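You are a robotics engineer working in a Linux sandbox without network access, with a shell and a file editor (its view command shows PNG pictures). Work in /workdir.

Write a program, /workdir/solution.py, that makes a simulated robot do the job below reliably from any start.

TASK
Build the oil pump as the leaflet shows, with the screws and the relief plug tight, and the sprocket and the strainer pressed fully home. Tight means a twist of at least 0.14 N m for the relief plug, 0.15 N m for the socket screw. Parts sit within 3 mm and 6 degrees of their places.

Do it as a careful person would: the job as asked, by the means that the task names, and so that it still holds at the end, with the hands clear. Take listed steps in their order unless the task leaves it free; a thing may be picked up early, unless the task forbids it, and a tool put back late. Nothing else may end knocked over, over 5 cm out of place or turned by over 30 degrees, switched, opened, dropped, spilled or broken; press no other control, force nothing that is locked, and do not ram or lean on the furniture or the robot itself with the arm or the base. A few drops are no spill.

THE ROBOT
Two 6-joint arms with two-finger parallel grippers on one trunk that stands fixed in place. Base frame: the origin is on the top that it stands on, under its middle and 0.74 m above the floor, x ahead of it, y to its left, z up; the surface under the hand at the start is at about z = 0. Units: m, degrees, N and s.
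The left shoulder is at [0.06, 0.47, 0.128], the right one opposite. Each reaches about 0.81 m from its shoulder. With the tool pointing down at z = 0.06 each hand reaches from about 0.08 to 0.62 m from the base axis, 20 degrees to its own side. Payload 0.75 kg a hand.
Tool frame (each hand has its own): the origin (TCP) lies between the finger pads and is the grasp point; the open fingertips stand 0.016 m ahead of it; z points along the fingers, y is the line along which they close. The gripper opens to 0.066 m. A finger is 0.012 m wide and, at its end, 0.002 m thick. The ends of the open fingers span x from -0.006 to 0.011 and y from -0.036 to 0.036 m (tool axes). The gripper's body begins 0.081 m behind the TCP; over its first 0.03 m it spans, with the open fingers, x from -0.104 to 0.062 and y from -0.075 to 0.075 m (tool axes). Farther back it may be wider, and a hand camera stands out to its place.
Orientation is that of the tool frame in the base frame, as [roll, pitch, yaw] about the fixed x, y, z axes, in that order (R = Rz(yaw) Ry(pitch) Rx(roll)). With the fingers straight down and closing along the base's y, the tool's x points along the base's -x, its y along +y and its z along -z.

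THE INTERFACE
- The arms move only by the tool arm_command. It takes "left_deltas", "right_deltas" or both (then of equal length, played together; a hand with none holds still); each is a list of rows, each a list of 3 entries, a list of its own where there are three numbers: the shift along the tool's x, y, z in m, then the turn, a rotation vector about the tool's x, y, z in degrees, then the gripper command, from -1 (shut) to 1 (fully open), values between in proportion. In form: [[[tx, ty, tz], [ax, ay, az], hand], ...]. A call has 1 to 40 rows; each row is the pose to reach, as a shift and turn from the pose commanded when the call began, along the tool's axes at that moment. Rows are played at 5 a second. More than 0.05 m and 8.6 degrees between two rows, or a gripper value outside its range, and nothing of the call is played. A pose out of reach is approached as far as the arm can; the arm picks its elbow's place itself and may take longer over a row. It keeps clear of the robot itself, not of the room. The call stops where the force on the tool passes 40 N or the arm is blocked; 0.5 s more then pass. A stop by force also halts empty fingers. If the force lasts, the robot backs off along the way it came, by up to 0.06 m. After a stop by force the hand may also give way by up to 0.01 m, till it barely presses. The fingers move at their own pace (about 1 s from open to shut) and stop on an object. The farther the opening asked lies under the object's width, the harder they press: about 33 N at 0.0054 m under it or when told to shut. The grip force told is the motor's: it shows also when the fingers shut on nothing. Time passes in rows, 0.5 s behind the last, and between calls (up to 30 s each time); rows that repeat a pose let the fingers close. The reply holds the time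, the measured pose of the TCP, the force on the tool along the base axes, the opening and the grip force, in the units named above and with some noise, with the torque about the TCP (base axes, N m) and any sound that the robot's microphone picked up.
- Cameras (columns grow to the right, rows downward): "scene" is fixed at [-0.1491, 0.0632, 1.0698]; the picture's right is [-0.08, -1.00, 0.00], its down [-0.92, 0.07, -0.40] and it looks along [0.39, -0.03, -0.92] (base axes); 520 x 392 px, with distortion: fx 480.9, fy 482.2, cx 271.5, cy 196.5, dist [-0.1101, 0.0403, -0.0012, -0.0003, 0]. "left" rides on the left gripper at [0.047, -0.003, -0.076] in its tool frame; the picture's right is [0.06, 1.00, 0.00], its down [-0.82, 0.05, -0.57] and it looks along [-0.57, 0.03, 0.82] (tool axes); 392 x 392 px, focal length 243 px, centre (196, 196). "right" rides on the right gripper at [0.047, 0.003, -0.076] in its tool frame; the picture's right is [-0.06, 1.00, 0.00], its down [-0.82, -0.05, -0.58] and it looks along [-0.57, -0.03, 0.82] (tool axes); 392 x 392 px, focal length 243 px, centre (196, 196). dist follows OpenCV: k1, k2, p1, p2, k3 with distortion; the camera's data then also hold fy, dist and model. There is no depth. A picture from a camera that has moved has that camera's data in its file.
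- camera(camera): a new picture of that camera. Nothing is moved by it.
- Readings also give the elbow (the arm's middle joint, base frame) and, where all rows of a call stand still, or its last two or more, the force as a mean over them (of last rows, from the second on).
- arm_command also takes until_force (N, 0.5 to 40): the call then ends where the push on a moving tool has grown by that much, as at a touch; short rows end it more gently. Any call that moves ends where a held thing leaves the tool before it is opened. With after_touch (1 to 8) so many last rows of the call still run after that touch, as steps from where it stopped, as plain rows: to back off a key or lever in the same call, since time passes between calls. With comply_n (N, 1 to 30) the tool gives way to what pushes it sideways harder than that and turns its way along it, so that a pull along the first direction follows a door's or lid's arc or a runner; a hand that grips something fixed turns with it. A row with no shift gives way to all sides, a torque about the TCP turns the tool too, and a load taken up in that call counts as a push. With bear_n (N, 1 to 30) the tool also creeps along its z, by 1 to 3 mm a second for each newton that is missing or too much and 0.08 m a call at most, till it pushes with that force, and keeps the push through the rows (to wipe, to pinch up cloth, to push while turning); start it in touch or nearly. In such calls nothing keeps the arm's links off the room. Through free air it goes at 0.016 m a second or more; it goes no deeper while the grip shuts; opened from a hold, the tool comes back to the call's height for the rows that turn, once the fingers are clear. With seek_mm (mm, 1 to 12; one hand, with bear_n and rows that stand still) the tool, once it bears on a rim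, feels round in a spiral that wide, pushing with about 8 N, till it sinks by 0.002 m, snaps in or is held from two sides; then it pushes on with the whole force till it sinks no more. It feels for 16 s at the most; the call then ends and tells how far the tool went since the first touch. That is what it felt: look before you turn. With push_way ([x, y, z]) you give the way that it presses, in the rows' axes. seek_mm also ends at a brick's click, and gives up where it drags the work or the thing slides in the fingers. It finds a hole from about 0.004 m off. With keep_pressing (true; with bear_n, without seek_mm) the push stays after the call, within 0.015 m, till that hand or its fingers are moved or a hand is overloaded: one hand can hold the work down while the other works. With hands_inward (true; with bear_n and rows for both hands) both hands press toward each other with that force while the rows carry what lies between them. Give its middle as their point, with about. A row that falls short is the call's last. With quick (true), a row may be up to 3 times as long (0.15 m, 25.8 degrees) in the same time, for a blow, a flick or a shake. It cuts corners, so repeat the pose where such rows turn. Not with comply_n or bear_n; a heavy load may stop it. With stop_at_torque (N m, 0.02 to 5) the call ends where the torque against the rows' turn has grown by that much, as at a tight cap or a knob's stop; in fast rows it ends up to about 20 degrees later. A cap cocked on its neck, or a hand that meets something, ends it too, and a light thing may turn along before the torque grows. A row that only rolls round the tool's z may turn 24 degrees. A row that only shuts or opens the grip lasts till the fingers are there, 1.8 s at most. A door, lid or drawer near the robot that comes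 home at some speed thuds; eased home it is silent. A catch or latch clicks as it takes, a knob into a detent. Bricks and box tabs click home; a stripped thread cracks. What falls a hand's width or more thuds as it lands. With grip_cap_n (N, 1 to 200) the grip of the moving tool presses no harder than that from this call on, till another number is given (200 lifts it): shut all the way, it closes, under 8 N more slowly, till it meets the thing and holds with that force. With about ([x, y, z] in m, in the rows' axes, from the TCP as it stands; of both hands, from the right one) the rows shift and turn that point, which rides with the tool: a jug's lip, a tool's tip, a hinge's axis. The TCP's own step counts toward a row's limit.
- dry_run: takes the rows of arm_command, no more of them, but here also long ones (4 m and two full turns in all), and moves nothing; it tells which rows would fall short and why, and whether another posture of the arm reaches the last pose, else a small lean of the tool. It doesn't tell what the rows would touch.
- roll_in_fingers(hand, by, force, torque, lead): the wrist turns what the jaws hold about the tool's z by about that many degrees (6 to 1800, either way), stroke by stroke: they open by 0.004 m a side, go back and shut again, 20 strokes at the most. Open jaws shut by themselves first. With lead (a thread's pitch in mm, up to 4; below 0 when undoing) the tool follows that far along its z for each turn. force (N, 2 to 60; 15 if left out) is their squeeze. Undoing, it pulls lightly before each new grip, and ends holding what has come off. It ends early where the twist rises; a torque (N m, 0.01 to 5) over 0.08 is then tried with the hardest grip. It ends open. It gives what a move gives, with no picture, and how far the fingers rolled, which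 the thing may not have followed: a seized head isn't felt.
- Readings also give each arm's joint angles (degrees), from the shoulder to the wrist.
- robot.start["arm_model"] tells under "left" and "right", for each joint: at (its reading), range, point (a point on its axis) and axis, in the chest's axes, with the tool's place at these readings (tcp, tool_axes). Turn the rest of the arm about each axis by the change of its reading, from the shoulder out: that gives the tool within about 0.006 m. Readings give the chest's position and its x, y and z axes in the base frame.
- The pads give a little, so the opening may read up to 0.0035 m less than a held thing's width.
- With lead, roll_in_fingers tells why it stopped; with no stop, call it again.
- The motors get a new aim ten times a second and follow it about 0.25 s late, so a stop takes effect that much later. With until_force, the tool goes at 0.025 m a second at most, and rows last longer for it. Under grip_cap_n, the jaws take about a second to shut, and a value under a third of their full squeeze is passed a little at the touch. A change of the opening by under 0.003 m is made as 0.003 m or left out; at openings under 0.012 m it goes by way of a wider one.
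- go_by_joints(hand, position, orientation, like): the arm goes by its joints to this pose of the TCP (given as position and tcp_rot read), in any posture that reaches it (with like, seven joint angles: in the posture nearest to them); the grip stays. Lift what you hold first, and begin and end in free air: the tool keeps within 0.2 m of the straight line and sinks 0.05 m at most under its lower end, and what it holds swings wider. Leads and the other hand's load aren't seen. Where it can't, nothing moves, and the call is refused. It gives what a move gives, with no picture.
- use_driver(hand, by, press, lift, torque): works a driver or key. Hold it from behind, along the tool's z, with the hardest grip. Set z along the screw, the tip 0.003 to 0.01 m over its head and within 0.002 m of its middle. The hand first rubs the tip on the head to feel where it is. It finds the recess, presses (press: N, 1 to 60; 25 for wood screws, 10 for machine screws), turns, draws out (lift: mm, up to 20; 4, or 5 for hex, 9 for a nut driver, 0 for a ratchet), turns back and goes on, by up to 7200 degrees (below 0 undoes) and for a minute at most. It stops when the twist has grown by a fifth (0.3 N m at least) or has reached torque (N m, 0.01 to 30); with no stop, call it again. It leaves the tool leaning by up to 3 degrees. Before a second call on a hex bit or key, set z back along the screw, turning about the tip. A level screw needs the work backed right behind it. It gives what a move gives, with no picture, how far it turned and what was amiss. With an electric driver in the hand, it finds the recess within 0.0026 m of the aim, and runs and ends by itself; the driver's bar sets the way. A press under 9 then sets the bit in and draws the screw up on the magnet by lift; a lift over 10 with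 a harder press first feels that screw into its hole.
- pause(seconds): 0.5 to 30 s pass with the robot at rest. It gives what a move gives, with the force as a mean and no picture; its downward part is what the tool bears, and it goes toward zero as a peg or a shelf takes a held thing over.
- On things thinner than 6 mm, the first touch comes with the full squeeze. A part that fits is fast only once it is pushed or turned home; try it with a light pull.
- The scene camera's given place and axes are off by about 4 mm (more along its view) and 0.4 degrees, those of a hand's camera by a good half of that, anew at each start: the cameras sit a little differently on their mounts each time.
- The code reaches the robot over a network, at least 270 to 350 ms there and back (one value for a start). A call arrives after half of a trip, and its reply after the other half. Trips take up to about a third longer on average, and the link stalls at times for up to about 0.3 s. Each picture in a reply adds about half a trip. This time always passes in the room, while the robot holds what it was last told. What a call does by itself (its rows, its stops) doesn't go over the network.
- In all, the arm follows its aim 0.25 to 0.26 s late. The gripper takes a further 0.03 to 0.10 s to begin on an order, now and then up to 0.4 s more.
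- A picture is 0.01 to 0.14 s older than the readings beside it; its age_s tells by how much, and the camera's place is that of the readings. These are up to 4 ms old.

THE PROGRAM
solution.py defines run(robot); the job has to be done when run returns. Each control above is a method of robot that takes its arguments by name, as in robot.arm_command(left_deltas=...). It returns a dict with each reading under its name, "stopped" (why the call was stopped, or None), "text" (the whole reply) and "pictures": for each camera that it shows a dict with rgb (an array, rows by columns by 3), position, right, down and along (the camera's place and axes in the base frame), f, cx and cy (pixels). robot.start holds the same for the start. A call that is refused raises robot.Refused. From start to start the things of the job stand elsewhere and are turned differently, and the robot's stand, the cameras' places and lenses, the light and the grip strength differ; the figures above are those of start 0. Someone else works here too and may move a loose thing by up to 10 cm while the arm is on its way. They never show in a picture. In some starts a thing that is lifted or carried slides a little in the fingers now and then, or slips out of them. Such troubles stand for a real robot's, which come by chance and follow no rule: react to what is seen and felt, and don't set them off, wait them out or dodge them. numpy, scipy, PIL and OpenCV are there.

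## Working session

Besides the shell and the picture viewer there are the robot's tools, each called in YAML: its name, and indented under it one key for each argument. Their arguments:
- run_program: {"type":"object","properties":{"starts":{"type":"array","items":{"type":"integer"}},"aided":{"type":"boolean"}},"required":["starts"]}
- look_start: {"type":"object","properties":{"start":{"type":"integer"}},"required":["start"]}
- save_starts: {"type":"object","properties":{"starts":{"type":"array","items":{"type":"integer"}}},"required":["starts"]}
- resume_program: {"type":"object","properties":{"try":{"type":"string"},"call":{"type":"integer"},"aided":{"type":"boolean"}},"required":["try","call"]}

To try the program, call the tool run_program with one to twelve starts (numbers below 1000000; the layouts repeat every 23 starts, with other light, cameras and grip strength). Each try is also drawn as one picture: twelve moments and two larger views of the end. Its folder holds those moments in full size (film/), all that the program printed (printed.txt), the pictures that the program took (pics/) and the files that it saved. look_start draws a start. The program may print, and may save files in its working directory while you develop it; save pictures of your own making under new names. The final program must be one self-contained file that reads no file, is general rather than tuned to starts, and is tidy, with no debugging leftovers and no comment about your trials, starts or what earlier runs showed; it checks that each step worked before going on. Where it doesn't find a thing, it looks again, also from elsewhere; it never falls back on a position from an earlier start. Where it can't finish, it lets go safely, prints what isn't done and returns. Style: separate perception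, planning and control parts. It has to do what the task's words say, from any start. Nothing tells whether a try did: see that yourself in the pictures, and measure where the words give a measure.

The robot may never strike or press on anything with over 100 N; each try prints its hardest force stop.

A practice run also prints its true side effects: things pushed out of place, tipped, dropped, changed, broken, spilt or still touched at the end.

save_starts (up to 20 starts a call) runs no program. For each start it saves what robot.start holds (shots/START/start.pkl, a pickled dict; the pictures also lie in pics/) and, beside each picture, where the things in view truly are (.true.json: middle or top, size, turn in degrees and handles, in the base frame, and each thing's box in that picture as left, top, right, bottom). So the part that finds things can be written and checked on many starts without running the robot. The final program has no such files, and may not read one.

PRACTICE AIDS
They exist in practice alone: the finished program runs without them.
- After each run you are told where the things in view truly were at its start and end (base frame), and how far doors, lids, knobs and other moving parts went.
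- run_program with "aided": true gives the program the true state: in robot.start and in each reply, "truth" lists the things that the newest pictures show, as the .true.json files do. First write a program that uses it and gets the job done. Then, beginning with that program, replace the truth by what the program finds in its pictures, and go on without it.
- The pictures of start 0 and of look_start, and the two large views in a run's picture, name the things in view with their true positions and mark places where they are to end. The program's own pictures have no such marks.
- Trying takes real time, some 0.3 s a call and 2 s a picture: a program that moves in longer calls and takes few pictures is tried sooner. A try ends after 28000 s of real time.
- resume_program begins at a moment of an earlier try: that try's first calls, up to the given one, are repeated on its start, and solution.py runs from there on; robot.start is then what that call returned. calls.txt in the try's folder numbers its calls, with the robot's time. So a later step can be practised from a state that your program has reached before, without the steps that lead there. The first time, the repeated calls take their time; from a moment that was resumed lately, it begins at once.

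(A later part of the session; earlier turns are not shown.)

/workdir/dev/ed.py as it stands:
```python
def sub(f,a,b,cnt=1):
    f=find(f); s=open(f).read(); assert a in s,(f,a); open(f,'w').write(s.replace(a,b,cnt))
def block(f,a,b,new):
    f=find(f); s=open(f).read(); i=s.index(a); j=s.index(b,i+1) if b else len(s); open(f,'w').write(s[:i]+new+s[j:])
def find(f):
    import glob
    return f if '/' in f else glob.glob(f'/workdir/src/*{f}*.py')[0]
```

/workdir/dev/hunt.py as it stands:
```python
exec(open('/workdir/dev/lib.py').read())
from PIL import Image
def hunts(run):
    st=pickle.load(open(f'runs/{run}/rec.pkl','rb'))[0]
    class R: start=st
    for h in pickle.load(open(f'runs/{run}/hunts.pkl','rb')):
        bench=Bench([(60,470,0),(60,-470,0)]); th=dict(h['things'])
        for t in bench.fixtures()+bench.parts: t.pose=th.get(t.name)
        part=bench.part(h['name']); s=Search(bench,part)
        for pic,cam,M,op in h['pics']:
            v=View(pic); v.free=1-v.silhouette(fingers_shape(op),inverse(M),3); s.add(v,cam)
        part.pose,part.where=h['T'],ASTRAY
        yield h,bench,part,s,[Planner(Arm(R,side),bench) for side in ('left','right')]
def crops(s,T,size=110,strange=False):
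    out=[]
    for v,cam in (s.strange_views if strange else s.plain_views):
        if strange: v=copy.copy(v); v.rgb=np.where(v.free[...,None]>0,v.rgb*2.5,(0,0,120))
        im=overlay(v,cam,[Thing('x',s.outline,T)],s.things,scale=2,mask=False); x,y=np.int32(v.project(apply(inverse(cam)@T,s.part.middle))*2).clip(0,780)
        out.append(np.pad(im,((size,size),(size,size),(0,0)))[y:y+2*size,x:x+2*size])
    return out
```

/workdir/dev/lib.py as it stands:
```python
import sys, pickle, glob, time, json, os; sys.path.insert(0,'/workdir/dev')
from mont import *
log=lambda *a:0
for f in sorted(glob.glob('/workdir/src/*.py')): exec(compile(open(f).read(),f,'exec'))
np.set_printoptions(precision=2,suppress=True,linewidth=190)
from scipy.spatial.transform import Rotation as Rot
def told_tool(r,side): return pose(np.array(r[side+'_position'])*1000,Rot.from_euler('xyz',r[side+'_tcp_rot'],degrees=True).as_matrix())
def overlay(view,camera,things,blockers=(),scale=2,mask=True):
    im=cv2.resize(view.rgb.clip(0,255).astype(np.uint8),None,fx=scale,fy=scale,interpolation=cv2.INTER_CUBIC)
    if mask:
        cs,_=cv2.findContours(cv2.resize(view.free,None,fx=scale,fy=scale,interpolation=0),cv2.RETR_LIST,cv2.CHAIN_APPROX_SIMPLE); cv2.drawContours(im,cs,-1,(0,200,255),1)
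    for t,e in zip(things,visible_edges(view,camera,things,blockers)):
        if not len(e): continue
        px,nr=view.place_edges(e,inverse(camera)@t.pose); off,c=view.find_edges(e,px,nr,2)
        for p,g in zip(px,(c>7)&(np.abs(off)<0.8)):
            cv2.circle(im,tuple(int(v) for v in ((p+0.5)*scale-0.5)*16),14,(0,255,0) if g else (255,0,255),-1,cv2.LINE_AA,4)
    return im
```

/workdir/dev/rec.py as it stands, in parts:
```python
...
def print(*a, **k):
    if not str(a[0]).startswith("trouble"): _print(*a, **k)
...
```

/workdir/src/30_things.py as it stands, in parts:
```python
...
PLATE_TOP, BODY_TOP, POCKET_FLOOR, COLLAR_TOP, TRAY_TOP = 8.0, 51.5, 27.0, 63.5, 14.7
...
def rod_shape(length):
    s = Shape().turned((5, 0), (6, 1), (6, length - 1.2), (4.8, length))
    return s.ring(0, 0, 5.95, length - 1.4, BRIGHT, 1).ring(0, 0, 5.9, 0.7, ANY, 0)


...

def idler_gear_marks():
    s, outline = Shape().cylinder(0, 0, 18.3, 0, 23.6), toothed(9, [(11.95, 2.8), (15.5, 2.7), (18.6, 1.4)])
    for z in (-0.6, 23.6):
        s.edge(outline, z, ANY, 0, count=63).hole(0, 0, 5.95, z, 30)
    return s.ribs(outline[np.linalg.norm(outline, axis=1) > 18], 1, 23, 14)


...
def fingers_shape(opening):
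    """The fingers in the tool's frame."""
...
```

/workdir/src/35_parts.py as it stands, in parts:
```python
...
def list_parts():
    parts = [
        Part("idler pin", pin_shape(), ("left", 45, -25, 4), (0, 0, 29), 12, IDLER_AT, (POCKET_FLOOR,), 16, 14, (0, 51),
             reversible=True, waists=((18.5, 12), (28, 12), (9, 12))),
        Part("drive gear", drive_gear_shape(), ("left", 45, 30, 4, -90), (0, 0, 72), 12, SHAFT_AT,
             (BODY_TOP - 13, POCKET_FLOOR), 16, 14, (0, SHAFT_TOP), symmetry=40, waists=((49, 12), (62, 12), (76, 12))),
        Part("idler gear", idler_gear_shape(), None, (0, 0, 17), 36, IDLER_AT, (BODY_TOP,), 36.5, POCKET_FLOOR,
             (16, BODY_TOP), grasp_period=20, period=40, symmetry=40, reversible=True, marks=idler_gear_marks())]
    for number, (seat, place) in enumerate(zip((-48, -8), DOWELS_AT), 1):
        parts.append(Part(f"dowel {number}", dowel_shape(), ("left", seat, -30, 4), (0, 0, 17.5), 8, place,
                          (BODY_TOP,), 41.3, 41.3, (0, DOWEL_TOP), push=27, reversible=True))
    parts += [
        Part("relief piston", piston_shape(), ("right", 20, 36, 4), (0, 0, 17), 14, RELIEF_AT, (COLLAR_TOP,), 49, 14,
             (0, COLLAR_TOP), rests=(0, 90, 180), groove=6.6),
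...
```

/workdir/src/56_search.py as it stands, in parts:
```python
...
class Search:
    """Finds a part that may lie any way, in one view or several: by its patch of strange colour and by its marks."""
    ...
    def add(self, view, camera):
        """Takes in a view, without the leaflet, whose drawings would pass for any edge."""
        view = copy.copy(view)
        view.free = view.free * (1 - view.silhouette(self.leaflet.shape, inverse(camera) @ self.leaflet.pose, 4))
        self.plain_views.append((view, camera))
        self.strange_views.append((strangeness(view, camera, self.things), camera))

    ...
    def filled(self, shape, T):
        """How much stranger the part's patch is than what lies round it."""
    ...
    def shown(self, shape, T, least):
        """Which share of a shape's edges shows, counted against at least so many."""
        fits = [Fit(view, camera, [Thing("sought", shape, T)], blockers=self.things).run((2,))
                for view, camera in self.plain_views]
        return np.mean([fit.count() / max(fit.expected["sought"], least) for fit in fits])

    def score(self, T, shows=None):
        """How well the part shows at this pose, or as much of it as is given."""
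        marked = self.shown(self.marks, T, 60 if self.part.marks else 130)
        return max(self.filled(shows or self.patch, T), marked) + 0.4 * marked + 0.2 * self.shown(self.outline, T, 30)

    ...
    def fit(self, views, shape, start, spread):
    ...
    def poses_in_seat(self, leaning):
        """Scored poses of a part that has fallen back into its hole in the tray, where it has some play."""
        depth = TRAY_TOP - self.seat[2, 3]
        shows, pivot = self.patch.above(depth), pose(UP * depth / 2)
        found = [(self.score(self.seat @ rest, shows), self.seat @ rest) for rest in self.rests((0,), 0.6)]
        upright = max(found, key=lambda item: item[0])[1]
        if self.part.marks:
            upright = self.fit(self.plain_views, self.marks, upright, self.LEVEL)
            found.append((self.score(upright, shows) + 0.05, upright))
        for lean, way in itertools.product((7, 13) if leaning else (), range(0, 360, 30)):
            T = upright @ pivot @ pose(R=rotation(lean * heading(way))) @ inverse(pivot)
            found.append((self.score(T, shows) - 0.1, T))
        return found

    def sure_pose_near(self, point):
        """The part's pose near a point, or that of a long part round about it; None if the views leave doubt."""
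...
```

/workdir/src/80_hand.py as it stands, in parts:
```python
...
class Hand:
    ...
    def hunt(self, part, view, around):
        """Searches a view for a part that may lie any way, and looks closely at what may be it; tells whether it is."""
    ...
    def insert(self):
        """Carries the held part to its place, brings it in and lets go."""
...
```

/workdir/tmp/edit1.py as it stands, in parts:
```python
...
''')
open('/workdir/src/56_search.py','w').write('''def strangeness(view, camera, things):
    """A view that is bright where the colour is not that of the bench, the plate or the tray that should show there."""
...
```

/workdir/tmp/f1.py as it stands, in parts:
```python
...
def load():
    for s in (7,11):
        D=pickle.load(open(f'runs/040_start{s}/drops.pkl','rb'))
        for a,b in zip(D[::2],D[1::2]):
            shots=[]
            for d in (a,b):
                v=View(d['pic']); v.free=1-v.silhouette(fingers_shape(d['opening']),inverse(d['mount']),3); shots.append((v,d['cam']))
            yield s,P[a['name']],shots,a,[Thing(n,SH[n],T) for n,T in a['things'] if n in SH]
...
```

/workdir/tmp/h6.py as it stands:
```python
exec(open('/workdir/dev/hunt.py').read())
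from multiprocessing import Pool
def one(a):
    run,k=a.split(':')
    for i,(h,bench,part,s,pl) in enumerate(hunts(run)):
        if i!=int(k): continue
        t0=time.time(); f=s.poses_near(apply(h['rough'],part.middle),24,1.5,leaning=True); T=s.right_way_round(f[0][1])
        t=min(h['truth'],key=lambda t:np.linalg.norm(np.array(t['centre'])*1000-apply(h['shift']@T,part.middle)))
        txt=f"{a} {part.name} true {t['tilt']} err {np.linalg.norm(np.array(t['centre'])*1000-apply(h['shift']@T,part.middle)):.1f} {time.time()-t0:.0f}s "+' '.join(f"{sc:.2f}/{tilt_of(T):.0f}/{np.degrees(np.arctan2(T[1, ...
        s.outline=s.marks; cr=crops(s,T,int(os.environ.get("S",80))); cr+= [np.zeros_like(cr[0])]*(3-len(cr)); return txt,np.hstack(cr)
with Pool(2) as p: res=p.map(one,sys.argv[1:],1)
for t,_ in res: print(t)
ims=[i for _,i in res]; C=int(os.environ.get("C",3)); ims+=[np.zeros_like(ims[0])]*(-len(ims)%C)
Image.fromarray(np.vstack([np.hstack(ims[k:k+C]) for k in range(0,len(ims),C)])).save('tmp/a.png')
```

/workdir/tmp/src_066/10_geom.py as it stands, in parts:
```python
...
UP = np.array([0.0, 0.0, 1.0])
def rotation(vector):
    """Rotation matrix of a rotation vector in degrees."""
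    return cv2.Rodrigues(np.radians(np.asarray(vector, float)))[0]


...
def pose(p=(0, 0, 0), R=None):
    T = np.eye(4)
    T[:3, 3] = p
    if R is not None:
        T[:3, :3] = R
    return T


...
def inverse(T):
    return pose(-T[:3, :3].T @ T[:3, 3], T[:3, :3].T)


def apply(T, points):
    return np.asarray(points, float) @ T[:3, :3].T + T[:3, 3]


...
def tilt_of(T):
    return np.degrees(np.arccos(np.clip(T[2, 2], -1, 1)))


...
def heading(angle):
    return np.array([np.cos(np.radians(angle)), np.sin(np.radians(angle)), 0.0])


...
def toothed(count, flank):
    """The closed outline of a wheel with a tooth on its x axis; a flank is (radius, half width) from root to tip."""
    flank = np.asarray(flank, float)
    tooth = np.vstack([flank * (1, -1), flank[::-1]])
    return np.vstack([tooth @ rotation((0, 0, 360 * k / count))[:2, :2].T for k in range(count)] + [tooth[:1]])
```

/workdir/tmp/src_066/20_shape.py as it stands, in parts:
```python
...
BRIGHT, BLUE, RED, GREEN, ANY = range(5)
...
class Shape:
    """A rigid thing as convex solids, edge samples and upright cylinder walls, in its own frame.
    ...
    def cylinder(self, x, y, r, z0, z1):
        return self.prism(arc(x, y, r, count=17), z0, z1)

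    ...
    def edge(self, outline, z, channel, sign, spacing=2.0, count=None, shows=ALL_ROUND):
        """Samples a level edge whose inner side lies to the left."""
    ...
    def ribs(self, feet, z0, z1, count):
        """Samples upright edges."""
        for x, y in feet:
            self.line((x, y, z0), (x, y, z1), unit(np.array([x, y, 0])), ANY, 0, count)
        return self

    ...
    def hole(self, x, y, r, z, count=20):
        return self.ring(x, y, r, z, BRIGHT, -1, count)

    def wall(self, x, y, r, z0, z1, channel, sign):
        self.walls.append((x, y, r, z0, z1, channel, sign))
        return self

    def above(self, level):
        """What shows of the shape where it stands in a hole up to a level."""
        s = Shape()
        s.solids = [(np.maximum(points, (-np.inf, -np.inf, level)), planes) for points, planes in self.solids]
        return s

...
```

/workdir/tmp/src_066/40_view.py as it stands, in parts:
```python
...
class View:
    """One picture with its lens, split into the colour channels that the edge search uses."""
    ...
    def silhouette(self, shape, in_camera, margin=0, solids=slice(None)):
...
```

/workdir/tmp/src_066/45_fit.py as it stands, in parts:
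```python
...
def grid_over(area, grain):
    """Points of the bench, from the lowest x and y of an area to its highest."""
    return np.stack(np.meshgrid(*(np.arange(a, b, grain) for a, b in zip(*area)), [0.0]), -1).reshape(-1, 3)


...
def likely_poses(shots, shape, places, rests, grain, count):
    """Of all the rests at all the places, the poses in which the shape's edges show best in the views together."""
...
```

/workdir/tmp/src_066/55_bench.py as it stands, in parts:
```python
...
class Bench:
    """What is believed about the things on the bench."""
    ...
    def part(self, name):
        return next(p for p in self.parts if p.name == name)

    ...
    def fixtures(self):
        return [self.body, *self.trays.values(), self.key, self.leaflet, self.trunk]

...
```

```bash
cd /workdir; cat src/20_shape.py | sed -n 1,187p; cat src/40_view.py
```

```text
# ---------------------------------------------------------------------------------------------------------
# Shapes: what a thing hides, and which of its edges show in which colour channel
# ---------------------------------------------------------------------------------------------------------

BRIGHT, BLUE, RED, GREEN, ANY = range(5)
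NEAR_SIDE, ALL_ROUND, FAR_SIDE = -1, 0, 1


class Shape:
    """A rigid thing as convex solids, edge samples and upright cylinder walls, in its own frame.

    An edge sample has a point, a tangent, an outward direction, a colour channel, a sign that is +1 where
    the channel is higher on the inner side, and the side of the thing, as seen, on which it shows.
    """

    def __init__(self):
        self.solids = []
        self.samples = np.zeros((0, 12))
        self.walls = []
        self.plain = 0

    def painted(self):
        """Notes that the solids so far are of one plain colour."""
        self.plain = len(self.solids)
        return self

    def hull(self, points):
        points = np.asarray(points, float)
        planes = np.unique(ConvexHull(points).equations.round(4), axis=0)
        self.solids.append((points, planes))
        return self

    def prism(self, outline, z0, z1):
        return self.hull([(x, y, z) for x, y in outline for z in (z0, z1)])

    def cylinder(self, x, y, r, z0, z1):
        return self.prism(arc(x, y, r, count=17), z0, z1)

    def turned(self, *profile):
        """A round solid about the z axis, from radii and heights."""
        count = 17 if max(profile)[0] < 10 else 33
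        return self.hull([(x, y, z) for r, z in profile for x, y in arc(0, 0, r, count=count)])

    def edge(self, outline, z, channel, sign, spacing=2.0, count=None, shows=ALL_ROUND):
        """Samples a level edge whose inner side lies to the left."""
        outline = np.asarray(outline, float)
        steps = np.diff(outline, axis=0)
        along = np.r_[0, np.cumsum(np.linalg.norm(steps, axis=1))]
        count = count or max(2, int(along[-1] / spacing))
        s = (np.arange(count) + 0.5) / count * along[-1]
        points = np.c_[np.interp(s, along, outline[:, 0]), np.interp(s, along, outline[:, 1]), np.full(count, z)]
        tangent = np.c_[unit(steps[np.searchsorted(along, s) - 1]), np.zeros(count)]
        rows = np.c_[points, tangent, np.cross(tangent, UP), np.tile((channel, sign, shows), (count, 1))]
        self.samples = np.vstack([self.samples, rows])
        return self

    def line(self, a, b, outward, channel, sign, count):
        """Samples a straight edge that runs in any direction."""
        a, b = np.asarray(a, float), np.asarray(b, float)
        points = a + (np.arange(count)[:, None] + 0.5) / count * (b - a)
        rest = np.tile([*unit(b - a), *outward, channel, sign, 0], (count, 1))
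        self.samples = np.vstack([self.samples, np.c_[points, rest]])
        return self

    def ribs(self, feet, z0, z1, count):
        """Samples upright edges."""
        for x, y in feet:
            self.line((x, y, z0), (x, y, z1), unit(np.array([x, y, 0])), ANY, 0, count)
        return self

    def ring(self, x, y, r, z, channel, sign, count=24, shows=ALL_ROUND):
        return self.edge(arc(x, y, r, count=3 * count + 1), z, channel, sign, count=count, shows=shows)

    def hole(self, x, y, r, z, count=20):
        return self.ring(x, y, r, z, BRIGHT, -1, count)

    def wall(self, x, y, r, z0, z1, channel, sign):
        self.walls.append((x, y, r, z0, z1, channel, sign))
        return self

    def above(self, level):
        """What shows of the shape where it stands in a hole up to a level."""
        s = Shape()
        s.solids = [(np.maximum(points, (-np.inf, -np.inf, level)), planes) for points, planes in self.solids]
        return s

    def corners(self):
        return np.vstack([points for points, _ in self.solids])

    def edges_from(self, eye):
        """All edge samples, with the outlines that the round walls have from this point of view."""
        rows = [self.samples]
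        for x, y, r, z0, z1, channel, sign in self.walls:
            to_eye = eye[:2] - (x, y)
            bearing = np.degrees(np.arctan2(to_eye[1], to_eye[0]))
            spread = np.degrees(np.arccos(min(r / max(np.linalg.norm(to_eye), 1e-6), 1.0)))
            for side in (-1, 1):
                out = heading(bearing + side * spread)
                for z in np.linspace(z0, z1, max(3, int((z1 - z0) / 1.2))):
                    rows.append([[x + r * out[0], y + r * out[1], z, *UP, *out, channel, sign, 0]])
        return np.vstack(rows)

    def hides(self, eye, points):
        """Which of the points lie behind or inside the thing, all in its own frame."""
        hidden = np.zeros(len(points), bool)
        rays = points - eye
        for _, planes in self.solids:
            height = planes[:, :3] @ eye + planes[:, 3]
            rate = rays @ planes[:, :3].T
            rate[np.abs(rate) < 1e-9] = 1e-9
            crossing = -height / rate
            enter = np.where(rate < 0, crossing, 0.0).max(axis=1)
            leave = np.where(rate > 0, crossing, 1.0).min(axis=1)
            hidden |= np.maximum(enter, 0.0) < np.minimum(leave, 1.0) - 1e-4
        return hidden


class Outline(Shape):
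    """A shape's outline from any side, as edges of one channel and sign."""

    SPACING = 1.6

    def __init__(self, shape, channel, sign):
        super().__init__()
        self.solids, self.kind = shape.solids, (channel, sign, ALL_ROUND)

    def rim(self, points, eye):
        """Edge samples round one convex solid."""
        rays, middle = points - eye, points.mean(0)
        ahead, *across = np.linalg.svd([middle - eye])[2]
        flat = np.float32(rays @ np.transpose(across) / (rays @ ahead)[:, None])
        ring = points[cv2.convexHull(flat, returnPoints=False).ravel()]
        steps = np.roll(ring, -1, axis=0) - ring
        outward = np.cross(steps, unit(ring - eye))
        outward *= np.sign((outward * (ring - middle)).sum(1))[:, None]
        along = np.r_[0, np.cumsum(np.linalg.norm(outward, axis=1))]
        index, fraction = np.divmod(np.interp(np.arange(0.5, along[-1], self.SPACING), along, np.arange(len(along))), 1)
        k = index.astype(int)
        kinds = np.tile(self.kind, (len(k), 1))
        return np.c_[ring[k] + steps[k] * fraction[:, None], unit(steps[k]), unit(outward[k]), kinds]

    def edges_from(self, eye):
        rims = np.vstack([self.rim(points, eye) for points, _ in self.solids])
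        beyond = eye + 3 * (rims[:, :3] + 0.8 * rims[:, 6:9] - eye)
        return rims[~self.hides(eye, beyond)]


class Room:
    """Things as convex solids in the base frame, filled in under what overhangs."""

    def __init__(self, things):
        self.planes, lows, highs = [], [], []
        for thing in things:
            for points, _ in thing.shape.solids:
                points = apply(thing.pose, points)
                points, planes = Shape().hull(np.vstack([points, points * (1, 1, 0) - UP])).solids[0]
                self.planes.append(planes[planes[:, 2] > -0.99])
                lows.append(points.min(0))
                highs.append(points.max(0))
        self.lows, self.highs = np.array(lows), np.array(highs)

    def onto_tops(self, places):
        """Points of the bench, raised onto what stands there."""
        places = places.copy()
        for planes in self.planes:
            tops = planes[planes[:, 2] > 0.1]
            raised = np.c_[places[:, :2], (-(places[:, :2] @ tops[:, :2].T + tops[:, 3]) / tops[:, 2]).min(1)]
            over = ((raised @ planes[:, :3].T + planes[:, 3]).max(1) < 0.01) & (raised[:, 2] > places[:, 2])
            places[over] = raised[over]
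        return places

    def is_open(self, points):
        """Which of the points have nothing over them."""
        return self.onto_tops(points)[:, 2] == points[:, 2]

    def gaps(self, points, margins, floor=0.0):
        """The gap to the bench and to each solid that is near, in multiples of the points' margins."""
        gaps, reach = [((points[:, 2] - floor) / margins).min()], 2 * margins[:, None]
        low, high = points - reach, points + reach
        for k in np.flatnonzero(((self.highs > low.min(0)) & (self.lows < high.max(0))).all(1)):
            near = ((self.highs[k] > low) & (self.lows[k] < high)).all(1)
            if near.any():
                planes = self.planes[k]
                gaps.append(((points[near] @ planes[:, :3].T + planes[:, 3]).max(1) / margins[near]).min())
        return np.array(gaps)


# ---------------------------------------------------------------------------------------------------------
# Perception: pictures and edge fitting
# ---------------------------------------------------------------------------------------------------------

class View:
    """One picture with its lens, split into the colour channels that the edge search uses."""

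    MIX = np.array([[0.33, 0.45, 0.22], [-0.8, 0.0, 0.8], [1.0, -1.0, 0.0], [-1.0, 1.0, 0.0]])

    def __init__(self, picture):
        self.rgb = np.asarray(picture["rgb"], np.float32)
        self.rgb = self.rgb * np.clip(120 / (np.median(self.rgb) + 1), 1.0, 1.6)
        self.focal = np.array([picture["f"], picture.get("fy", picture["f"])], float)
        self.centre = np.array([picture["cx"], picture["cy"]], float) - 0.5
        self.free = np.ones(self.rgb.shape[:2], np.uint8)
        if np.any(picture.get("dist", 0)):
            self.straighten(np.asarray(picture["dist"], float))
        axes = np.array([picture["right"], picture["down"], picture["along"]]).T
        self.told_pose = pose(np.asarray(picture["position"]) * 1000, nearest_rotation(axes))
        self.smooth = cv2.GaussianBlur(self.rgb, (0, 0), 0.6)
        self.height, self.width = self.free.shape

    def straighten(self, distortion, border=20):
        """Takes the lens's distortion out of the picture."""
        before, after = (np.r_[np.c_[np.diag(self.focal), self.centre + shift], [(0, 0, 1)]] for shift in (0, border))
        size = tuple(int(n) + 2 * border for n in self.free.shape[::-1])
        maps = cv2.initUndistortRectifyMap(before, distortion, None, after, size, cv2.CV_32FC1)
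        self.rgb = cv2.remap(self.rgb, *maps, cv2.INTER_CUBIC, borderMode=cv2.BORDER_REPLICATE)
        self.free, self.centre = cv2.remap(self.free, *maps, cv2.INTER_NEAREST), self.centre + border

    def project(self, points):
        """Pixels of points given in the camera's frame."""
        return points[..., :2] / np.maximum(points[..., 2:], 1.0) * self.focal + self.centre

    def silhouette(self, shape, in_camera, margin=0, solids=slice(None)):
        mask = np.zeros_like(self.free)
        for points, _ in shape.solids[solids]:
            pixels = self.project(apply(in_camera, points)).clip(-2000, 2000)
            cv2.fillConvexPoly(mask, cv2.convexHull(np.int32(pixels.round())), 1)
        if margin:
            mask = cv2.dilate(mask, cv2.getStructuringElement(cv2.MORPH_ELLIPSE, (2 * margin + 1,) * 2))
        return mask

    def is_free(self, pixels):
        column, row = np.int32(pixels[..., 0].round()), np.int32(pixels[..., 1].round())
        inside = (column >= 3) & (column < self.width - 3) & (row >= 3) & (row < self.height - 3)
        return inside & (self.free[row.clip(0, self.height - 1), column.clip(0, self.width - 1)] > 0)

    def colours(self, pixels):
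        flat = pixels.reshape(-1, 2)
        values = [map_coordinates(self.smooth[..., c], (flat[:, 1], flat[:, 0]), order=1, mode="nearest")
                  for c in range(3)]
        return np.stack(values, -1).reshape(pixels.shape[:-1] + (3,))

    def place_edges(self, edges, in_camera):
        """Pixels of edge samples and their outward normals in the picture."""
        points = apply(in_camera, edges[:, :3])
        pixels = self.project(points)
        tangent = unit(self.project(points + 0.1 * edges[:, 3:6] @ in_camera[:3, :3].T) - pixels)
        outward = self.project(points + 0.1 * edges[:, 6:9] @ in_camera[:3, :3].T) - pixels
        normals = np.c_[tangent[:, 1], -tangent[:, 0]]
        return pixels, normals * np.sign((normals * outward).sum(1) + 1e-12)[:, None]

    def edge_responses(self, edges, pixels, normals, reach, step=0.5):
        """How much each place along each normal looks like the wanted edge: (offsets, responses)."""
        offsets = np.arange(-reach - 1, reach + 1.01, step)
        sideways = np.array([-0.8, 0.8])[:, None, None, None] * np.c_[-normals[:, 1], normals[:, 0]][:, None]
        colours = self.colours(pixels[:, None] + offsets[:, None] * normals[:, None] + sideways).mean(0)
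        gap = int(round(1 / step))
        drop = colours[:, :-2 * gap] - colours[:, 2 * gap:]
        channel, sign = edges[:, 9].astype(int), edges[:, 10:11]
        response = np.einsum("nkc,nc->nk", drop, self.MIX[np.minimum(channel, GREEN)])
        response = np.where(sign == 0, np.abs(response), response * sign)
        response[channel == ANY] = np.linalg.norm(drop[channel == ANY], axis=2) / 1.5
        return offsets[gap:-gap], response

    def find_edges(self, edges, pixels, normals, reach):
        """The offset along each normal to the likeliest edge, and that edge's contrast."""
        offsets, response = self.edge_responses(edges, pixels, normals, reach)
        mid = response[:, 1:-1]
        peaks = (mid >= response[:, :-2]) & (mid > response[:, 2:])
        merit = np.where(peaks, np.sqrt(np.maximum(mid, 0)), 0) * np.exp(-0.5 * (offsets[1:-1] / reach) ** 2)
        rows, best = np.arange(len(edges)), merit.argmax(1) + 1
        a, b, c = response[rows, best - 1], response[rows, best], response[rows, best + 1]
        fraction = np.clip(0.5 * (a - c) / np.minimum(a - 2 * b + c, -1e-6), -0.5, 0.5)
        return offsets[best] + fraction * (offsets[1] - offsets[0]), np.where(merit.max(1) > 0, b, 0.0)
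```

```bash
cd /workdir; rm -rf tmp/src_067; cp -r src tmp/src_067; python - <<'E'
import sys; sys.path.insert(0,'dev')
from ed import *
sub('src/56_search.py','''        for lean, way in itertools.product((7, 13) if leaning else (), range(0, 360, 30)):
            T = upright @ pivot @ pose(R=rotation(lean * heading(way))) @ inverse(pivot)
            found.append((self.score(T, shows) - 0.1, T))
        return found
''','''        return found + (self.leaning_poses(upright, depth) if leaning else [])

    def leaning_poses(self, upright, depth):
        """Scored poses of a part that leans in a hole of this depth."""
        shows, pivot, found = self.patch.above(depth), pose(UP * depth / 2), []
        leans = np.degrees(grid_over([(-20, -20), (21, 21)], 2.5) / (self.part.height - depth / 2))
        rests = [pose(R=upright[:3, :3]) @ pivot @ pose(R=rotation(lean)) @ inverse(pivot)
                 for lean in leans if np.linalg.norm(lean) < 42]
        for views, shape in ((self.strange_views, self.patch), (self.plain_views, self.marks)):
            for start in likely_poses(views, shape, upright[:3, 3] + np.outer((0, 2, 4), UP), rests, 1.5, 3):
                T = self.fit(views, shape, start, self.LEANING)
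                found += [(self.score(start, shows) - 0.1, start), (self.score(T, shows) - 0.07, T)]
        return found
''')
sub('src/56_search.py','''        shows, pivot = self.patch.above(depth), pose(UP * depth / 2)
        found = [(self''','''        shows = self.patch.above(depth)
        found = [(self''')
sub('src/35_parts.py','''symmetry=40, waists=((49, 12), (62, 12), (76, 12))),''','''symmetry=40, rests=(0, 90, 103),
             waists=((49, 12), (62, 12), (76, 12))),''')
E
S=130 C=2 OMP_NUM_THREADS=1 timeout 500 python tmp/h6.py 067_start164:24 067_start166:36 067_start166:37 067_start166:7 067_start162:2 067_start162:3
```

```text
067_start164:24 strainer true 10 err 1.4 25s 1.18/10/108(f0.65,m0.80) 1.18/10/108(f0.65,m0.80) 1.17/10/108(f0.66,m0.80) 0.72/180/58(f0.09,m0.45) 0.72/0/151(f0.50,m0.40)
067_start166:36 strainer true 10 err 1.2 24s 1.20/10/97(f0.77,m0.78) 1.19/10/98(f0.78,m0.76) 1.17/10/98(f0.77,m0.76) 0.91/180/75(f0.03,m0.57) 0.89/10/99(f0.75,m0.40)
067_start166:37 strainer true 8 err 1.4 22s 1.07/8/163(f0.70,m0.67) 0.97/180/280(f0.12,m0.61) 0.93/8/159(f0.69,m0.49) 0.92/8/159(f0.69,m0.49) 0.92/180/312(f0.20,m0.59)
067_start166:7 relief piston true 37 err 1.1 3s 0.52/36/51(f0.30,m0.70) 0.50/36/51(f0.30,m0.69) 0.50/36/54(f0.27,m0.70) 0.49/36/55(f0.26,m0.68) 0.49/35/54(f0.27,m0.68)
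067_start162:2 drive gear true 104 err 2.3 10s 0.59/103/294(f0.45,m0.23) 0.58/103/294(f0.44,m0.24) 0.54/90/296(f0.43,m0.16) 0.45/90/296(f0.43,m0.13) 0.44/111/292(f0.40,m0.17)
067_start162:3 drive gear true 104 err 3.0 9s 0.56/103/293(f0.39,m0.31) 0.55/103/298(f0.42,m0.23) 0.54/103/290(f0.40,m0.24) 0.49/90/293(f0.39,m0.15) 0.46/90/306(f0.35,m0.16)
```

View /workdir/tmp/a.png

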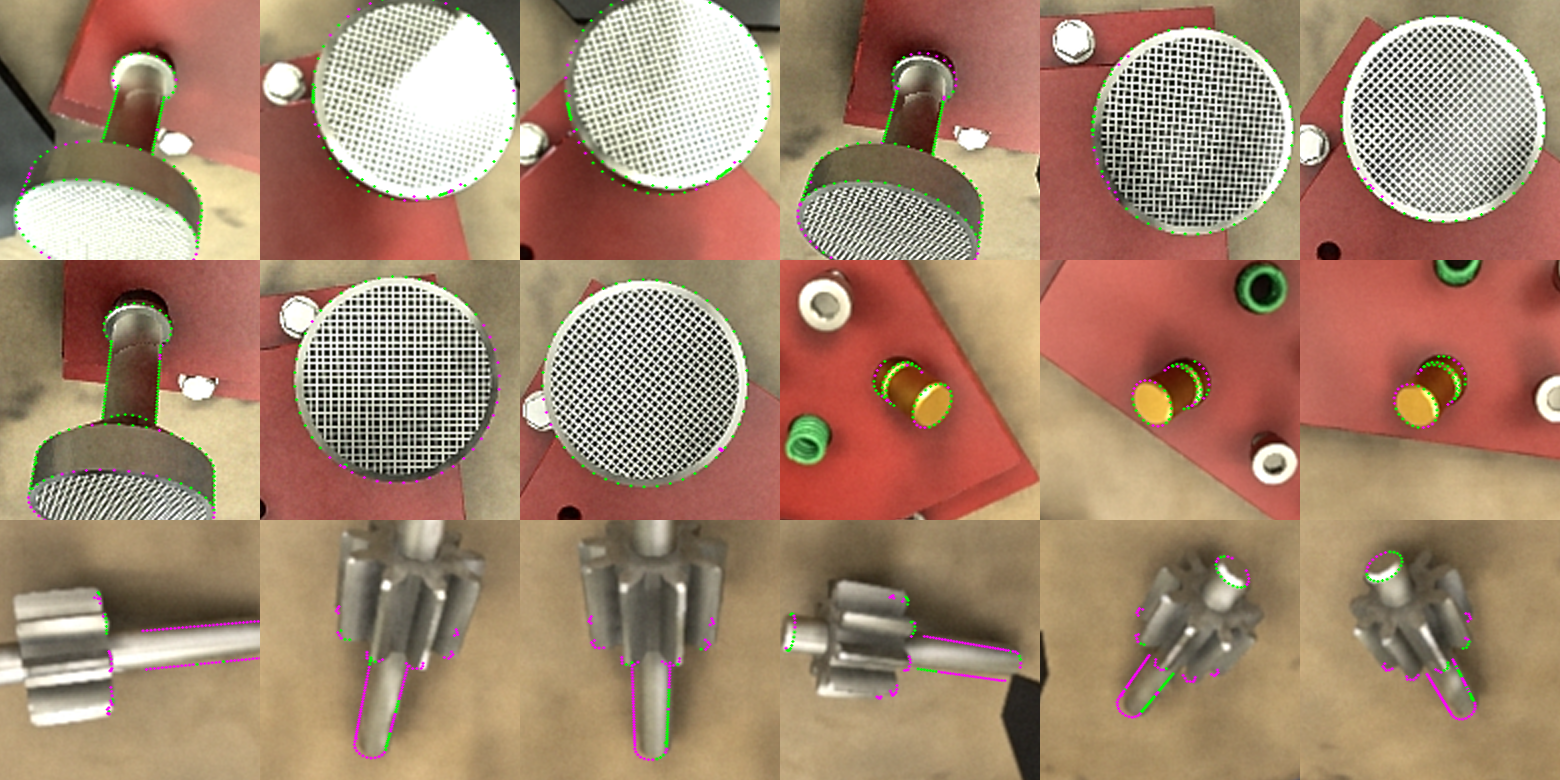

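```bash
cd /workdir; cat tmp/h8.py tmp/h2.py; python - <<'E'
import sys; sys.path.insert(0,'dev')
from ed import *
sub('src/30_things.py','''def idler_gear_marks():
    s, outline = Shape().cylinder(0, 0, 18.3, 0, 23.6), toothed(9, [(11.95, 2.8), (15.5, 2.7), (18.6, 1.4)])
    for z in (-0.6, 23.6):
        s.edge(outline, z, ANY, 0, count=63).hole(0, 0, 5.95, z, 30)
    return s.ribs(outline[np.linalg.norm(outline, axis=1) > 18], 1, 23, 14)
''','''def with_tooth_marks(shape, z):
    outline = toothed(9, [(11.95, 2.8), (15.5, 2.7), (18.6, 1.4)])
    shape.cylinder(0, 0, 18.3, z, z + 23.6).ribs(outline[np.linalg.norm(outline, axis=1) > 18], z + 1, z + 23, 14)
    return shape.edge(outline, z - 0.6, ANY, 0, count=63).edge(outline, z + 23.6, ANY, 0, count=63)


def drive_gear_marks():
    return with_tooth_marks(rod_shape(92).wall(0, 0, 5.9, 40, 88, ANY, 0), 13)


def idler_gear_marks():
    return with_tooth_marks(Shape(), 0).hole(0, 0, 5.95, -0.6, 30).hole(0, 0, 5.95, 23.6, 30)
''')
sub('src/35_parts.py','''waists=((49, 12), (62, 12), (76, 12))),''','''waists=((49, 12), (62, 12), (76, 12)), marks=drive_gear_marks()),''')
E
OMP_NUM_THREADS=1 timeout 550 python tmp/h8.py "drive gear"
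```

```text
exec(open('/workdir/dev/hunt.py').read())
from multiprocessing import Pool
NAME=sys.argv[1]
def one(run):
    out=[]
    if not any(h['name'].startswith(NAME) for h in pickle.load(open(f'runs/{run}/hunts.pkl','rb'))): return out
    for k,(h,bench,part,s,pl) in enumerate(hunts(run)):
        if not part.name.startswith(NAME): continue
        r=apply(h['shift']@h['rough'],part.middle)
        t=min(h['truth'],key=lambda t:np.linalg.norm(np.array(t['centre'])*1000-r)) if h['truth'] else None
        tc=apply(inverse(h['shift']),np.array(t['centre'])*1000) if t else np.full(3,999.)
        t0=time.time(); s.sure_pose_near(apply(h['rough'],part.middle)); f=s.found
        if not f: continue
        sc,T=f[0]
        out.append(f"{run}:{k} n{len(s.plain_views)} roughErr {np.linalg.norm(tc-apply(h['rough'],part.middle)):.0f} score {sc:.2f} err {np.linalg.norm(apply(T,part.middle)-tc):.1f} tilt {tilt_of(T):.0f}/{t['tilt'] if t else '-'} filled {s.filled(s.patch,T):.2f} marks {s.shown(s.marks,T,60):.2f} outline {s.shown(s.outline,T,30):.2f} afloat {s.afloat(T):.1f} {time.time()-t0:.0f}s")
    return out
runs=[f.split('/')[1] for f in sorted(glob.glob('runs/*/hunts.pkl'))]
with Pool(2) as p: print('\n'.join(sum(p.map(one,runs,1),[])))
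exec(open('/workdir/dev/hunt.py').read())
from multiprocessing import Pool
def one(run):
    out=[]
    try:
      for k,(h,bench,part,s,pl) in enumerate(hunts(run)):
        if not h['truth']: continue
        r=apply(h['shift']@h['rough'],part.middle); t=min(h['truth'],key=lambda t:np.linalg.norm(np.array(t['centre'])*1000-r))
        tc=apply(inverse(h['shift']),np.array(t['centre'])*1000)
        if np.linalg.norm(tc-apply(h['rough'],part.middle))>22: continue
        if any(np.linalg.norm(apply(p.pose,p.middle)-tc)<5 for p in bench.parts if p is not part and p.pose is not None): continue
        t0=time.time(); f=s.poses_near(apply(h['rough'],part.middle),24,1.5,leaning=True)
        if not f: continue
        sc,T=f[0]; T=s.right_way_round(T); tl=tilt_of(T); dt=abs(tl-t['tilt'])
        if part.reversible: dt=min(dt,abs(180-tl-t['tilt']))
        out.append((run,k,part.name,round(sc,2),round(float(np.linalg.norm(apply(T,part.middle)-tc)),1),round(tl),t['tilt'],round(dt),tc.round(),round(time.time()-t0,1),T))
    except Exception as e: print(run,repr(e)[:80])
    return out
runs=[f.split('/')[1] for f in sorted(glob.glob('runs/*/hunts.pkl'))]
with Pool(int(os.environ.get('N',4))) as p: res=sum(p.map(one,runs,1),[])
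pickle.dump(res,open(sys.argv[1],'wb'))
bad=[r for r in res if r[3]<0.55 or r[4]>3.2 or r[7]>15]
print(len(res),len(bad))
for r in bad: print(*r[:-1])
```

```bash
cd /workdir; python - <<'E'
import glob,pickle,collections
c=collections.Counter()
L=[]
for f in sorted(glob.glob('runs/*/hunts.pkl')):
    for k,h in enumerate(pickle.load(open(f,'rb'))):
        c[h['name']]+=1
        L.append((f.split('/')[1],k,h['name'],[(t['tilt'],[round(x*1000) for x in t['centre']]) for t in h['truth']][:1], h['rough'][:3,3].round().tolist(), h.get('score')))
pickle.dump(L,open('tmp/hunt_index.pkl','wb'))
print(c)
for l in L:
    if l[2]=='drive gear': print(l)
E
```

```text
Counter({'drive gear': 91, 'idler gear': 76, 'relief spring': 55, 'strainer': 53, 'relief piston': 52, 'screw 1': 48, 'shaft seal': 33, 'idler pin': 31, 'screw 3': 27, 'dowel 1': 25, 'relief plug': 19, 'cover': 14, 'sprocket': 11, 'dowel 2': 10, 'screw 2': 10, 'screw 4': 5})
('042_start0', 0, 'drive gear', [(103, [256, 436, 15])], [291.0, 430.0, 17.0], None)
('042_start0', 1, 'drive gear', [(90, [74, 188, 18])], [103.0, 155.0, 17.0], None)
('042_start0', 2, 'drive gear', [(0, [68, 127, 46])], [57.0, 118.0, -0.0], None)
('042_start1', 0, 'drive gear', [(0, [300, 349, 50])], [296.0, 350.0, 4.0], None)
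('042_start7', 0, 'drive gear', [(103, [315, 299, 30])], [273.0, 339.0, 32.0], None)
('042_start7', 1, 'drive gear', [(103, [315, 299, 30])], [274.0, 338.0, 32.0], None)
('052_start55', 0, 'drive gear', [(0, [288, 308, 61])], [280.0, 299.0, 14.0], None)
('052_start56', 0, 'drive gear', [(88, [330, 266, 19])], [332.0, 214.0, 21.0], None)
('052_start56', 1, 'drive gear', [(0, [65, 125, 46])], [62.0, 117.0, -0.0], None)
('052_start57', 0, 'drive gear', [(90, [326, 303, 18])], [292.0, 284.0, 17.0], None)
('052_start57', 1, 'drive gear', [(0, [59, 115, 46])], [59.0, 121.0, -0.0], None)
('064_start128', 0, 'drive gear', [(85, [302, 265, 21])], [292.0, 239.0, 0.0], None)
('064_start128', 1, 'drive gear', [(90, [51, 236, 19])], [100.0, 153.0, 17.0], None)
('064_start128', 2, 'drive gear', [(90, [51, 236, 19])], [57.0, 180.0, 17.0], None)
('064_start128', 3, 'drive gear', [(90, [51, 236, 19])], [86.0, 209.0, 17.0], None)
('064_start128', 4, 'drive gear', [(0, [67, 124, 46])], [60.0, 120.0, -0.0], None)
('067_start156', 2, 'drive gear', [(103, [380, 355, 16])], [350.0, 377.0, 17.0], None)
('067_start156', 3, 'drive gear', [(103, [56, 184, 16])], [36.0, 219.0, 17.0], None)
('067_start156', 4, 'drive gear', [(90, [179, 189, 19])], [139.0, 192.0, 17.0], None)
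('067_start156', 5, 'drive gear', [(90, [59, 177, 19])], [102.0, 151.0, 17.0], None)
('067_start156', 6, 'drive gear', [(0, [131, 187, 46])], [135.0, 186.0, -0.0], None)
('067_start157', 1, 'drive gear', [(90, [391, 336, 19])], [444.0, 339.0, 17.0], None)
('067_start157', 2, 'drive gear', [(0, [130, 183, 46])], [136.0, 187.0, -0.0], None)
('067_start158', 1, 'drive gear', [(0, [300, 350, 50])], [300.0, 343.0, 4.0], None)
('067_start161', 2, 'drive gear', [(87, [318, 264, 21])], [312.0, 210.0, 17.0], None)
('067_start161', 3, 'drive gear', [(0, [129, 200, 46])], [135.0, 187.0, -0.0], None)
('067_start162', 0, 'drive gear', [(103, [376, 102, 16])], [394.0, 146.0, 17.0], None)
('067_start162', 1, 'drive gear', [(103, [127, 52, 16])], [80.0, 59.0, 17.0], None)
('067_start162', 2, 'drive gear', [(104, [69, 178, 17])], [43.0, 221.0, 17.0], None)
('067_start162', 3, 'drive gear', [(104, [69, 178, 17])], [55.0, 206.0, 0.0], None)
('067_start162', 4, 'drive gear', [(104, [69, 178, 17])], [-136.0, 264.0, 17.0], None)
('067_start162', 5, 'drive gear', [(104, [69, 178, 17])], [-23.0, 230.0, 17.0], None)
('067_start162', 6, 'drive gear', [(104, [69, 178, 17])], [42.0, 221.0, 17.0], None)
('067_start162', 7, 'drive gear', [(104, [69, 178, 17])], [55.0, 204.0, -0.0], None)
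('067_start162', 8, 'drive gear', [(104, [69, 178, 17])], [-50.0, 42.0, 0.0], None)
('067_start162', 9, 'drive gear', [(104, [69, 178, 17])], [182.0, 264.0, 17.0], None)
('067_start162', 10, 'drive gear', [(104, [69, 178, 17])], [219.0, 210.0, 8.0], None)
('067_start162', 11, 'drive gear', [(104, [69, 178, 17])], [221.0, 55.0, 51.0], None)
('067_start162', 12, 'drive gear', [(104, [69, 178, 17])], [300.0, 53.0, 25.0], None)
('067_start162', 13, 'drive gear', [(104, [69, 178, 17])], [192.0, -199.0, 17.0], None)
('067_start162', 14, 'drive gear', [(104, [69, 178, 17])], [300.0, -173.0, 15.0], None)
('067_start162', 15, 'drive gear', [(104, [69, 178, 17])], [235.0, 435.0, -0.0], None)
('067_start162', 16, 'drive gear', [(104, [69, 178, 17])], [237.0, 422.0, -0.0], None)
('067_start162', 17, 'drive gear', [(104, [69, 178, 17])], [352.0, -531.0, -0.0], None)
('067_start162', 18, 'drive gear', [(104, [69, 178, 17])], [398.0, -580.0, 17.0], None)
('067_start162', 19, 'drive gear', [(104, [69, 178, 17])], [-134.0, 340.0, 17.0], None)
('067_start162', 20, 'drive gear', [(104, [69, 178, 17])], [317.0, -97.0, 15.0], None)
('067_start162', 21, 'drive gear', [(104, [69, 178, 17])], [344.0, -204.0, 21.0], None)
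('067_start162', 22, 'drive gear', [(104, [69, 178, 17])], [153.0, -15.0, -0.0], None)
('067_start162', 23, 'drive gear', [(104, [69, 178, 17])], [65.0, 164.0, 17.0], None)
('067_start162', 24, 'drive gear', [(104, [69, 178, 17])], [326.0, -576.0, 17.0], None)
('067_start162', 25, 'drive gear', [(104, [69, 178, 17])], [66.0, 175.0, 17.0], None)
('067_start162', 26, 'drive gear', [(104, [69, 178, 17])], [130.0, 77.0, -0.0], None)
('067_start162', 27, 'drive gear', [(104, [69, 178, 17])], [8.0, 578.0, 17.0], None)
('067_start162', 28, 'drive gear', [(104, [69, 178, 17])], [180.0, -34.0, 17.0], None)
('067_start162', 29, 'drive gear', [(104, [69, 178, 17])], [212.0, -34.0, 17.0], None)
('067_start162', 30, 'drive gear', [(104, [69, 178, 17])], [661.0, 746.0, 17.0], None)
('067_start162', 31, 'drive gear', [(104, [69, 178, 17])], [543.0, 759.0, 17.0], None)
('067_start162', 32, 'drive gear', [(104, [69, 178, 17])], [651.0, -380.0, -0.0], None)
('067_start162', 33, 'drive gear', [(104, [69, 178, 17])], [623.0, -280.0, 0.0], None)
('067_start162', 34, 'drive gear', [(104, [69, 178, 17])], [447.0, -539.0, 17.0], None)
('067_start162', 35, 'drive gear', [(104, [69, 178, 17])], [240.0, 174.0, 51.0], None)
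('067_start162', 36, 'drive gear', [(104, [69, 178, 17])], [41.0, 225.0, 17.0], None)
('067_start162', 37, 'drive gear', [(104, [69, 178, 17])], [54.0, 206.0, -0.0], None)
('067_start162', 38, 'drive gear', [(104, [69, 178, 17])], [-223.0, 41.0, 0.0], None)
('067_start162', 39, 'drive gear', [(104, [69, 178, 17])], [-189.0, 65.0, -0.0], None)
('067_start162', 40, 'drive gear', [(104, [69, 178, 17])], [678.0, 298.0, 17.0], None)
('067_start162', 41, 'drive gear', [(104, [69, 178, 17])], [174.0, -199.0, 17.0], None)
('067_start162', 42, 'drive gear', [(104, [69, 178, 17])], [313.0, -201.0, 17.0], None)
('067_start162', 43, 'drive gear', [(104, [69, 178, 17])], [-136.0, 280.0, 17.0], None)
('067_start162', 44, 'drive gear', [(104, [69, 178, 17])], [-287.0, 517.0, -0.0], None)
('067_start162', 45, 'drive gear', [(104, [69, 178, 17])], [511.0, -537.0, 17.0], None)
('067_start162', 46, 'drive gear', [(104, [69, 178, 17])], [468.0, -556.0, 17.0], None)
('067_start162', 47, 'drive gear', [(104, [69, 178, 17])], [2.0, 579.0, 17.0], None)
('067_start162', 48, 'drive gear', [(104, [69, 178, 17])], [39.0, 604.0, 17.0], None)
('067_start162', 49, 'drive gear', [(104, [69, 178, 17])], [-83.0, -678.0, 17.0], None)
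('067_start162', 50, 'drive gear', [(104, [69, 178, 17])], [228.0, 422.0, -0.0], None)
('067_start162', 51, 'drive gear', [(104, [69, 178, 17])], [158.0, 320.0, -0.0], None)
('067_start162', 52, 'drive gear', [(104, [69, 178, 17])], [113.0, -569.0, 17.0], None)
('067_start162', 53, 'drive gear', [(104, [69, 178, 17])], [278.0, -548.0, -0.0], None)
('067_start162', 54, 'drive gear', [(104, [69, 178, 17])], [229.0, -314.0, -0.0], None)
('067_start162', 55, 'drive gear', [(104, [69, 178, 17])], [626.0, 739.0, 17.0], None)
('067_start163', 3, 'drive gear', [(90, [276, 425, 19])], [309.0, 394.0, 17.0], None)
('067_start163', 4, 'drive gear', [(103, [57, 179, 16])], [96.0, 156.0, 17.0], None)
('067_start163', 5, 'drive gear', [(103, [57, 179, 16])], [96.0, 158.0, 17.0], None)
('067_start163', 6, 'drive gear', [(90, [61, 178, 19])], [39.0, 219.0, 17.0], None)
('067_start163', 7, 'drive gear', [(0, [59, 117, 46])], [59.0, 118.0, -0.0], None)
('067_start164', 4, 'drive gear', [(90, [253, 176, 26])], [235.0, 223.0, 25.0], None)
('067_start164', 5, 'drive gear', [(90, [-11, 181, 18])], [33.0, 191.0, 17.0], None)
('067_start164', 6, 'drive gear', [(0, [60, 113, 46])], [58.0, 120.0, -0.0], None)
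('067_start169', 0, 'drive gear', [(0, [250, 300, 50])], [249.0, 303.0, 4.0], None)
```

```bash
cd /workdir; cat > tmp/h9.py <<'E'
exec(open('/workdir/dev/hunt.py').read())
from multiprocessing import Pool
def one(a):
    run,kk=a.split(':')
    st=pickle.load(open(f'runs/{run}/rec.pkl','rb'))[0]
    h=pickle.load(open(f'runs/{run}/hunts.pkl','rb'))[int(kk)]
    bench=Bench([(60,470,0),(60,-470,0)]); th=dict(h['things'])
    for t in bench.fixtures()+bench.parts: t.pose=th.get(t.name)
    part=bench.part(h['name']); s=Search(bench,part)
    for pic,cam,M,op in h['pics']:
        v=View(pic); v.free=1-v.silhouette(fingers_shape(op),inverse(M),3); s.add(v,cam)
    r=apply(h['shift']@h['rough'],part.middle)
    t=min(h['truth'],key=lambda t:np.linalg.norm(np.array(t['centre'])*1000-r)) if h['truth'] else None
    tc=apply(inverse(h['shift']),np.array(t['centre'])*1000) if t else np.full(3,999.)
    t0=time.time(); ok=s.sure_pose_near(apply(h['rough'],part.middle)); f=s.found
    if not f: return print(a,'none')
    sc,T=f[0]
    inseat=s.seat is not None and np.linalg.norm((T-s.seat)[:3,3])<9
    sh=s.patch.above(TRAY_TOP-s.seat[2,3]) if inseat else s.patch
    print(f"{a} {part.name} {'SURE' if ok is not None else 'no'} {'seat' if inseat else ''} roughErr {np.linalg.norm(tc-apply(h['rough'],part.middle)):.0f} score {sc:.2f} err {np.linalg.norm(apply(T,part.middle)-tc):.1f} tilt {tilt_of(T):.0f}/{t['tilt'] if t else '-'} filled {s.filled(sh,T):.2f} marks {s.shown(s.marks,T,20):.2f} outline {s.shown(s.outline,T,30):.2f} {time.time()-t0:.0f}s",flush=True)
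with Pool(2) as p: p.map(one,sys.argv[1:],1)
E
OMP_NUM_THREADS=1 timeout 500 python tmp/h9.py 042_start0:0 042_start0:1 042_start0:2 042_start1:0 042_start7:0 052_start55:0 052_start56:0 064_start128:0 064_start128:3 067_start162:1 067_start162:2 067_start162:3 067_start163:4 067_start164:4 067_start162:10 067_start162:11 067_start162:20 067_start162:35
```

```text
042_start0:0 drive gear SURE  roughErr 3 score 1.08 err 1.1 tilt 103/103 filled 0.83 marks 0.42 outline 0.42 53s
042_start0:1 drive gear SURE  roughErr 2 score 1.07 err 2.0 tilt 90/90 filled 0.83 marks 0.40 outline 0.41 54s
042_start0:2 drive gear SURE  roughErr 1 score 0.90 err 1.5 tilt 0/0 filled 0.44 marks 0.57 outline 0.55 55s
042_start1:0 drive gear SURE seat roughErr 2 score 1.08 err 2.0 tilt 0/0 filled 0.70 marks 0.60 outline 0.46 57s
042_start7:0 drive gear SURE  roughErr 3 score 1.11 err 0.9 tilt 103/103 filled 0.82 marks 0.53 outline 0.54 53s
052_start55:0 drive gear SURE  roughErr 1 score 1.02 err 1.4 tilt 0/0 filled 0.52 marks 0.65 outline 0.51 55s
052_start56:0 drive gear SURE  roughErr 2 score 1.10 err 2.2 tilt 90/88 filled 0.81 marks 0.49 outline 0.48 53s
064_start128:0 drive gear SURE  roughErr 34 score 0.96 err 1.9 tilt 90/85 filled 0.74 marks 0.41 outline 0.37 57s
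064_start128:3 drive gear SURE  roughErr 4 score 1.15 err 2.3 tilt 90/90 filled 0.85 marks 0.52 outline 0.48 55s
067_start162:1 drive gear SURE  roughErr 4 score 0.92 err 0.8 tilt 103/103 filled 0.71 marks 0.41 outline 0.22 48s
067_start162:2 drive gear SURE  roughErr 4 score 0.75 err 0.9 tilt 103/104 filled 0.52 marks 0.40 outline 0.38 52s
067_start163:4 drive gear SURE  roughErr 1 score 1.06 err 2.3 tilt 103/103 filled 0.82 marks 0.41 outline 0.37 54s
067_start162:3 drive gear no  roughErr 38 score 0.69 err 1.8 tilt 103/104 filled 0.45 marks 0.42 outline 0.37 110s
067_start162:10 drive gear no  roughErr 160 score 0.33 err 181.1 tilt 90/104 filled 0.00 marks 0.21 outline 0.19 68s
067_start164:4 drive gear no  roughErr 2 score 0.67 err 3.6 tilt 90/90 filled 0.04 marks 0.42 outline 0.39 112s
```

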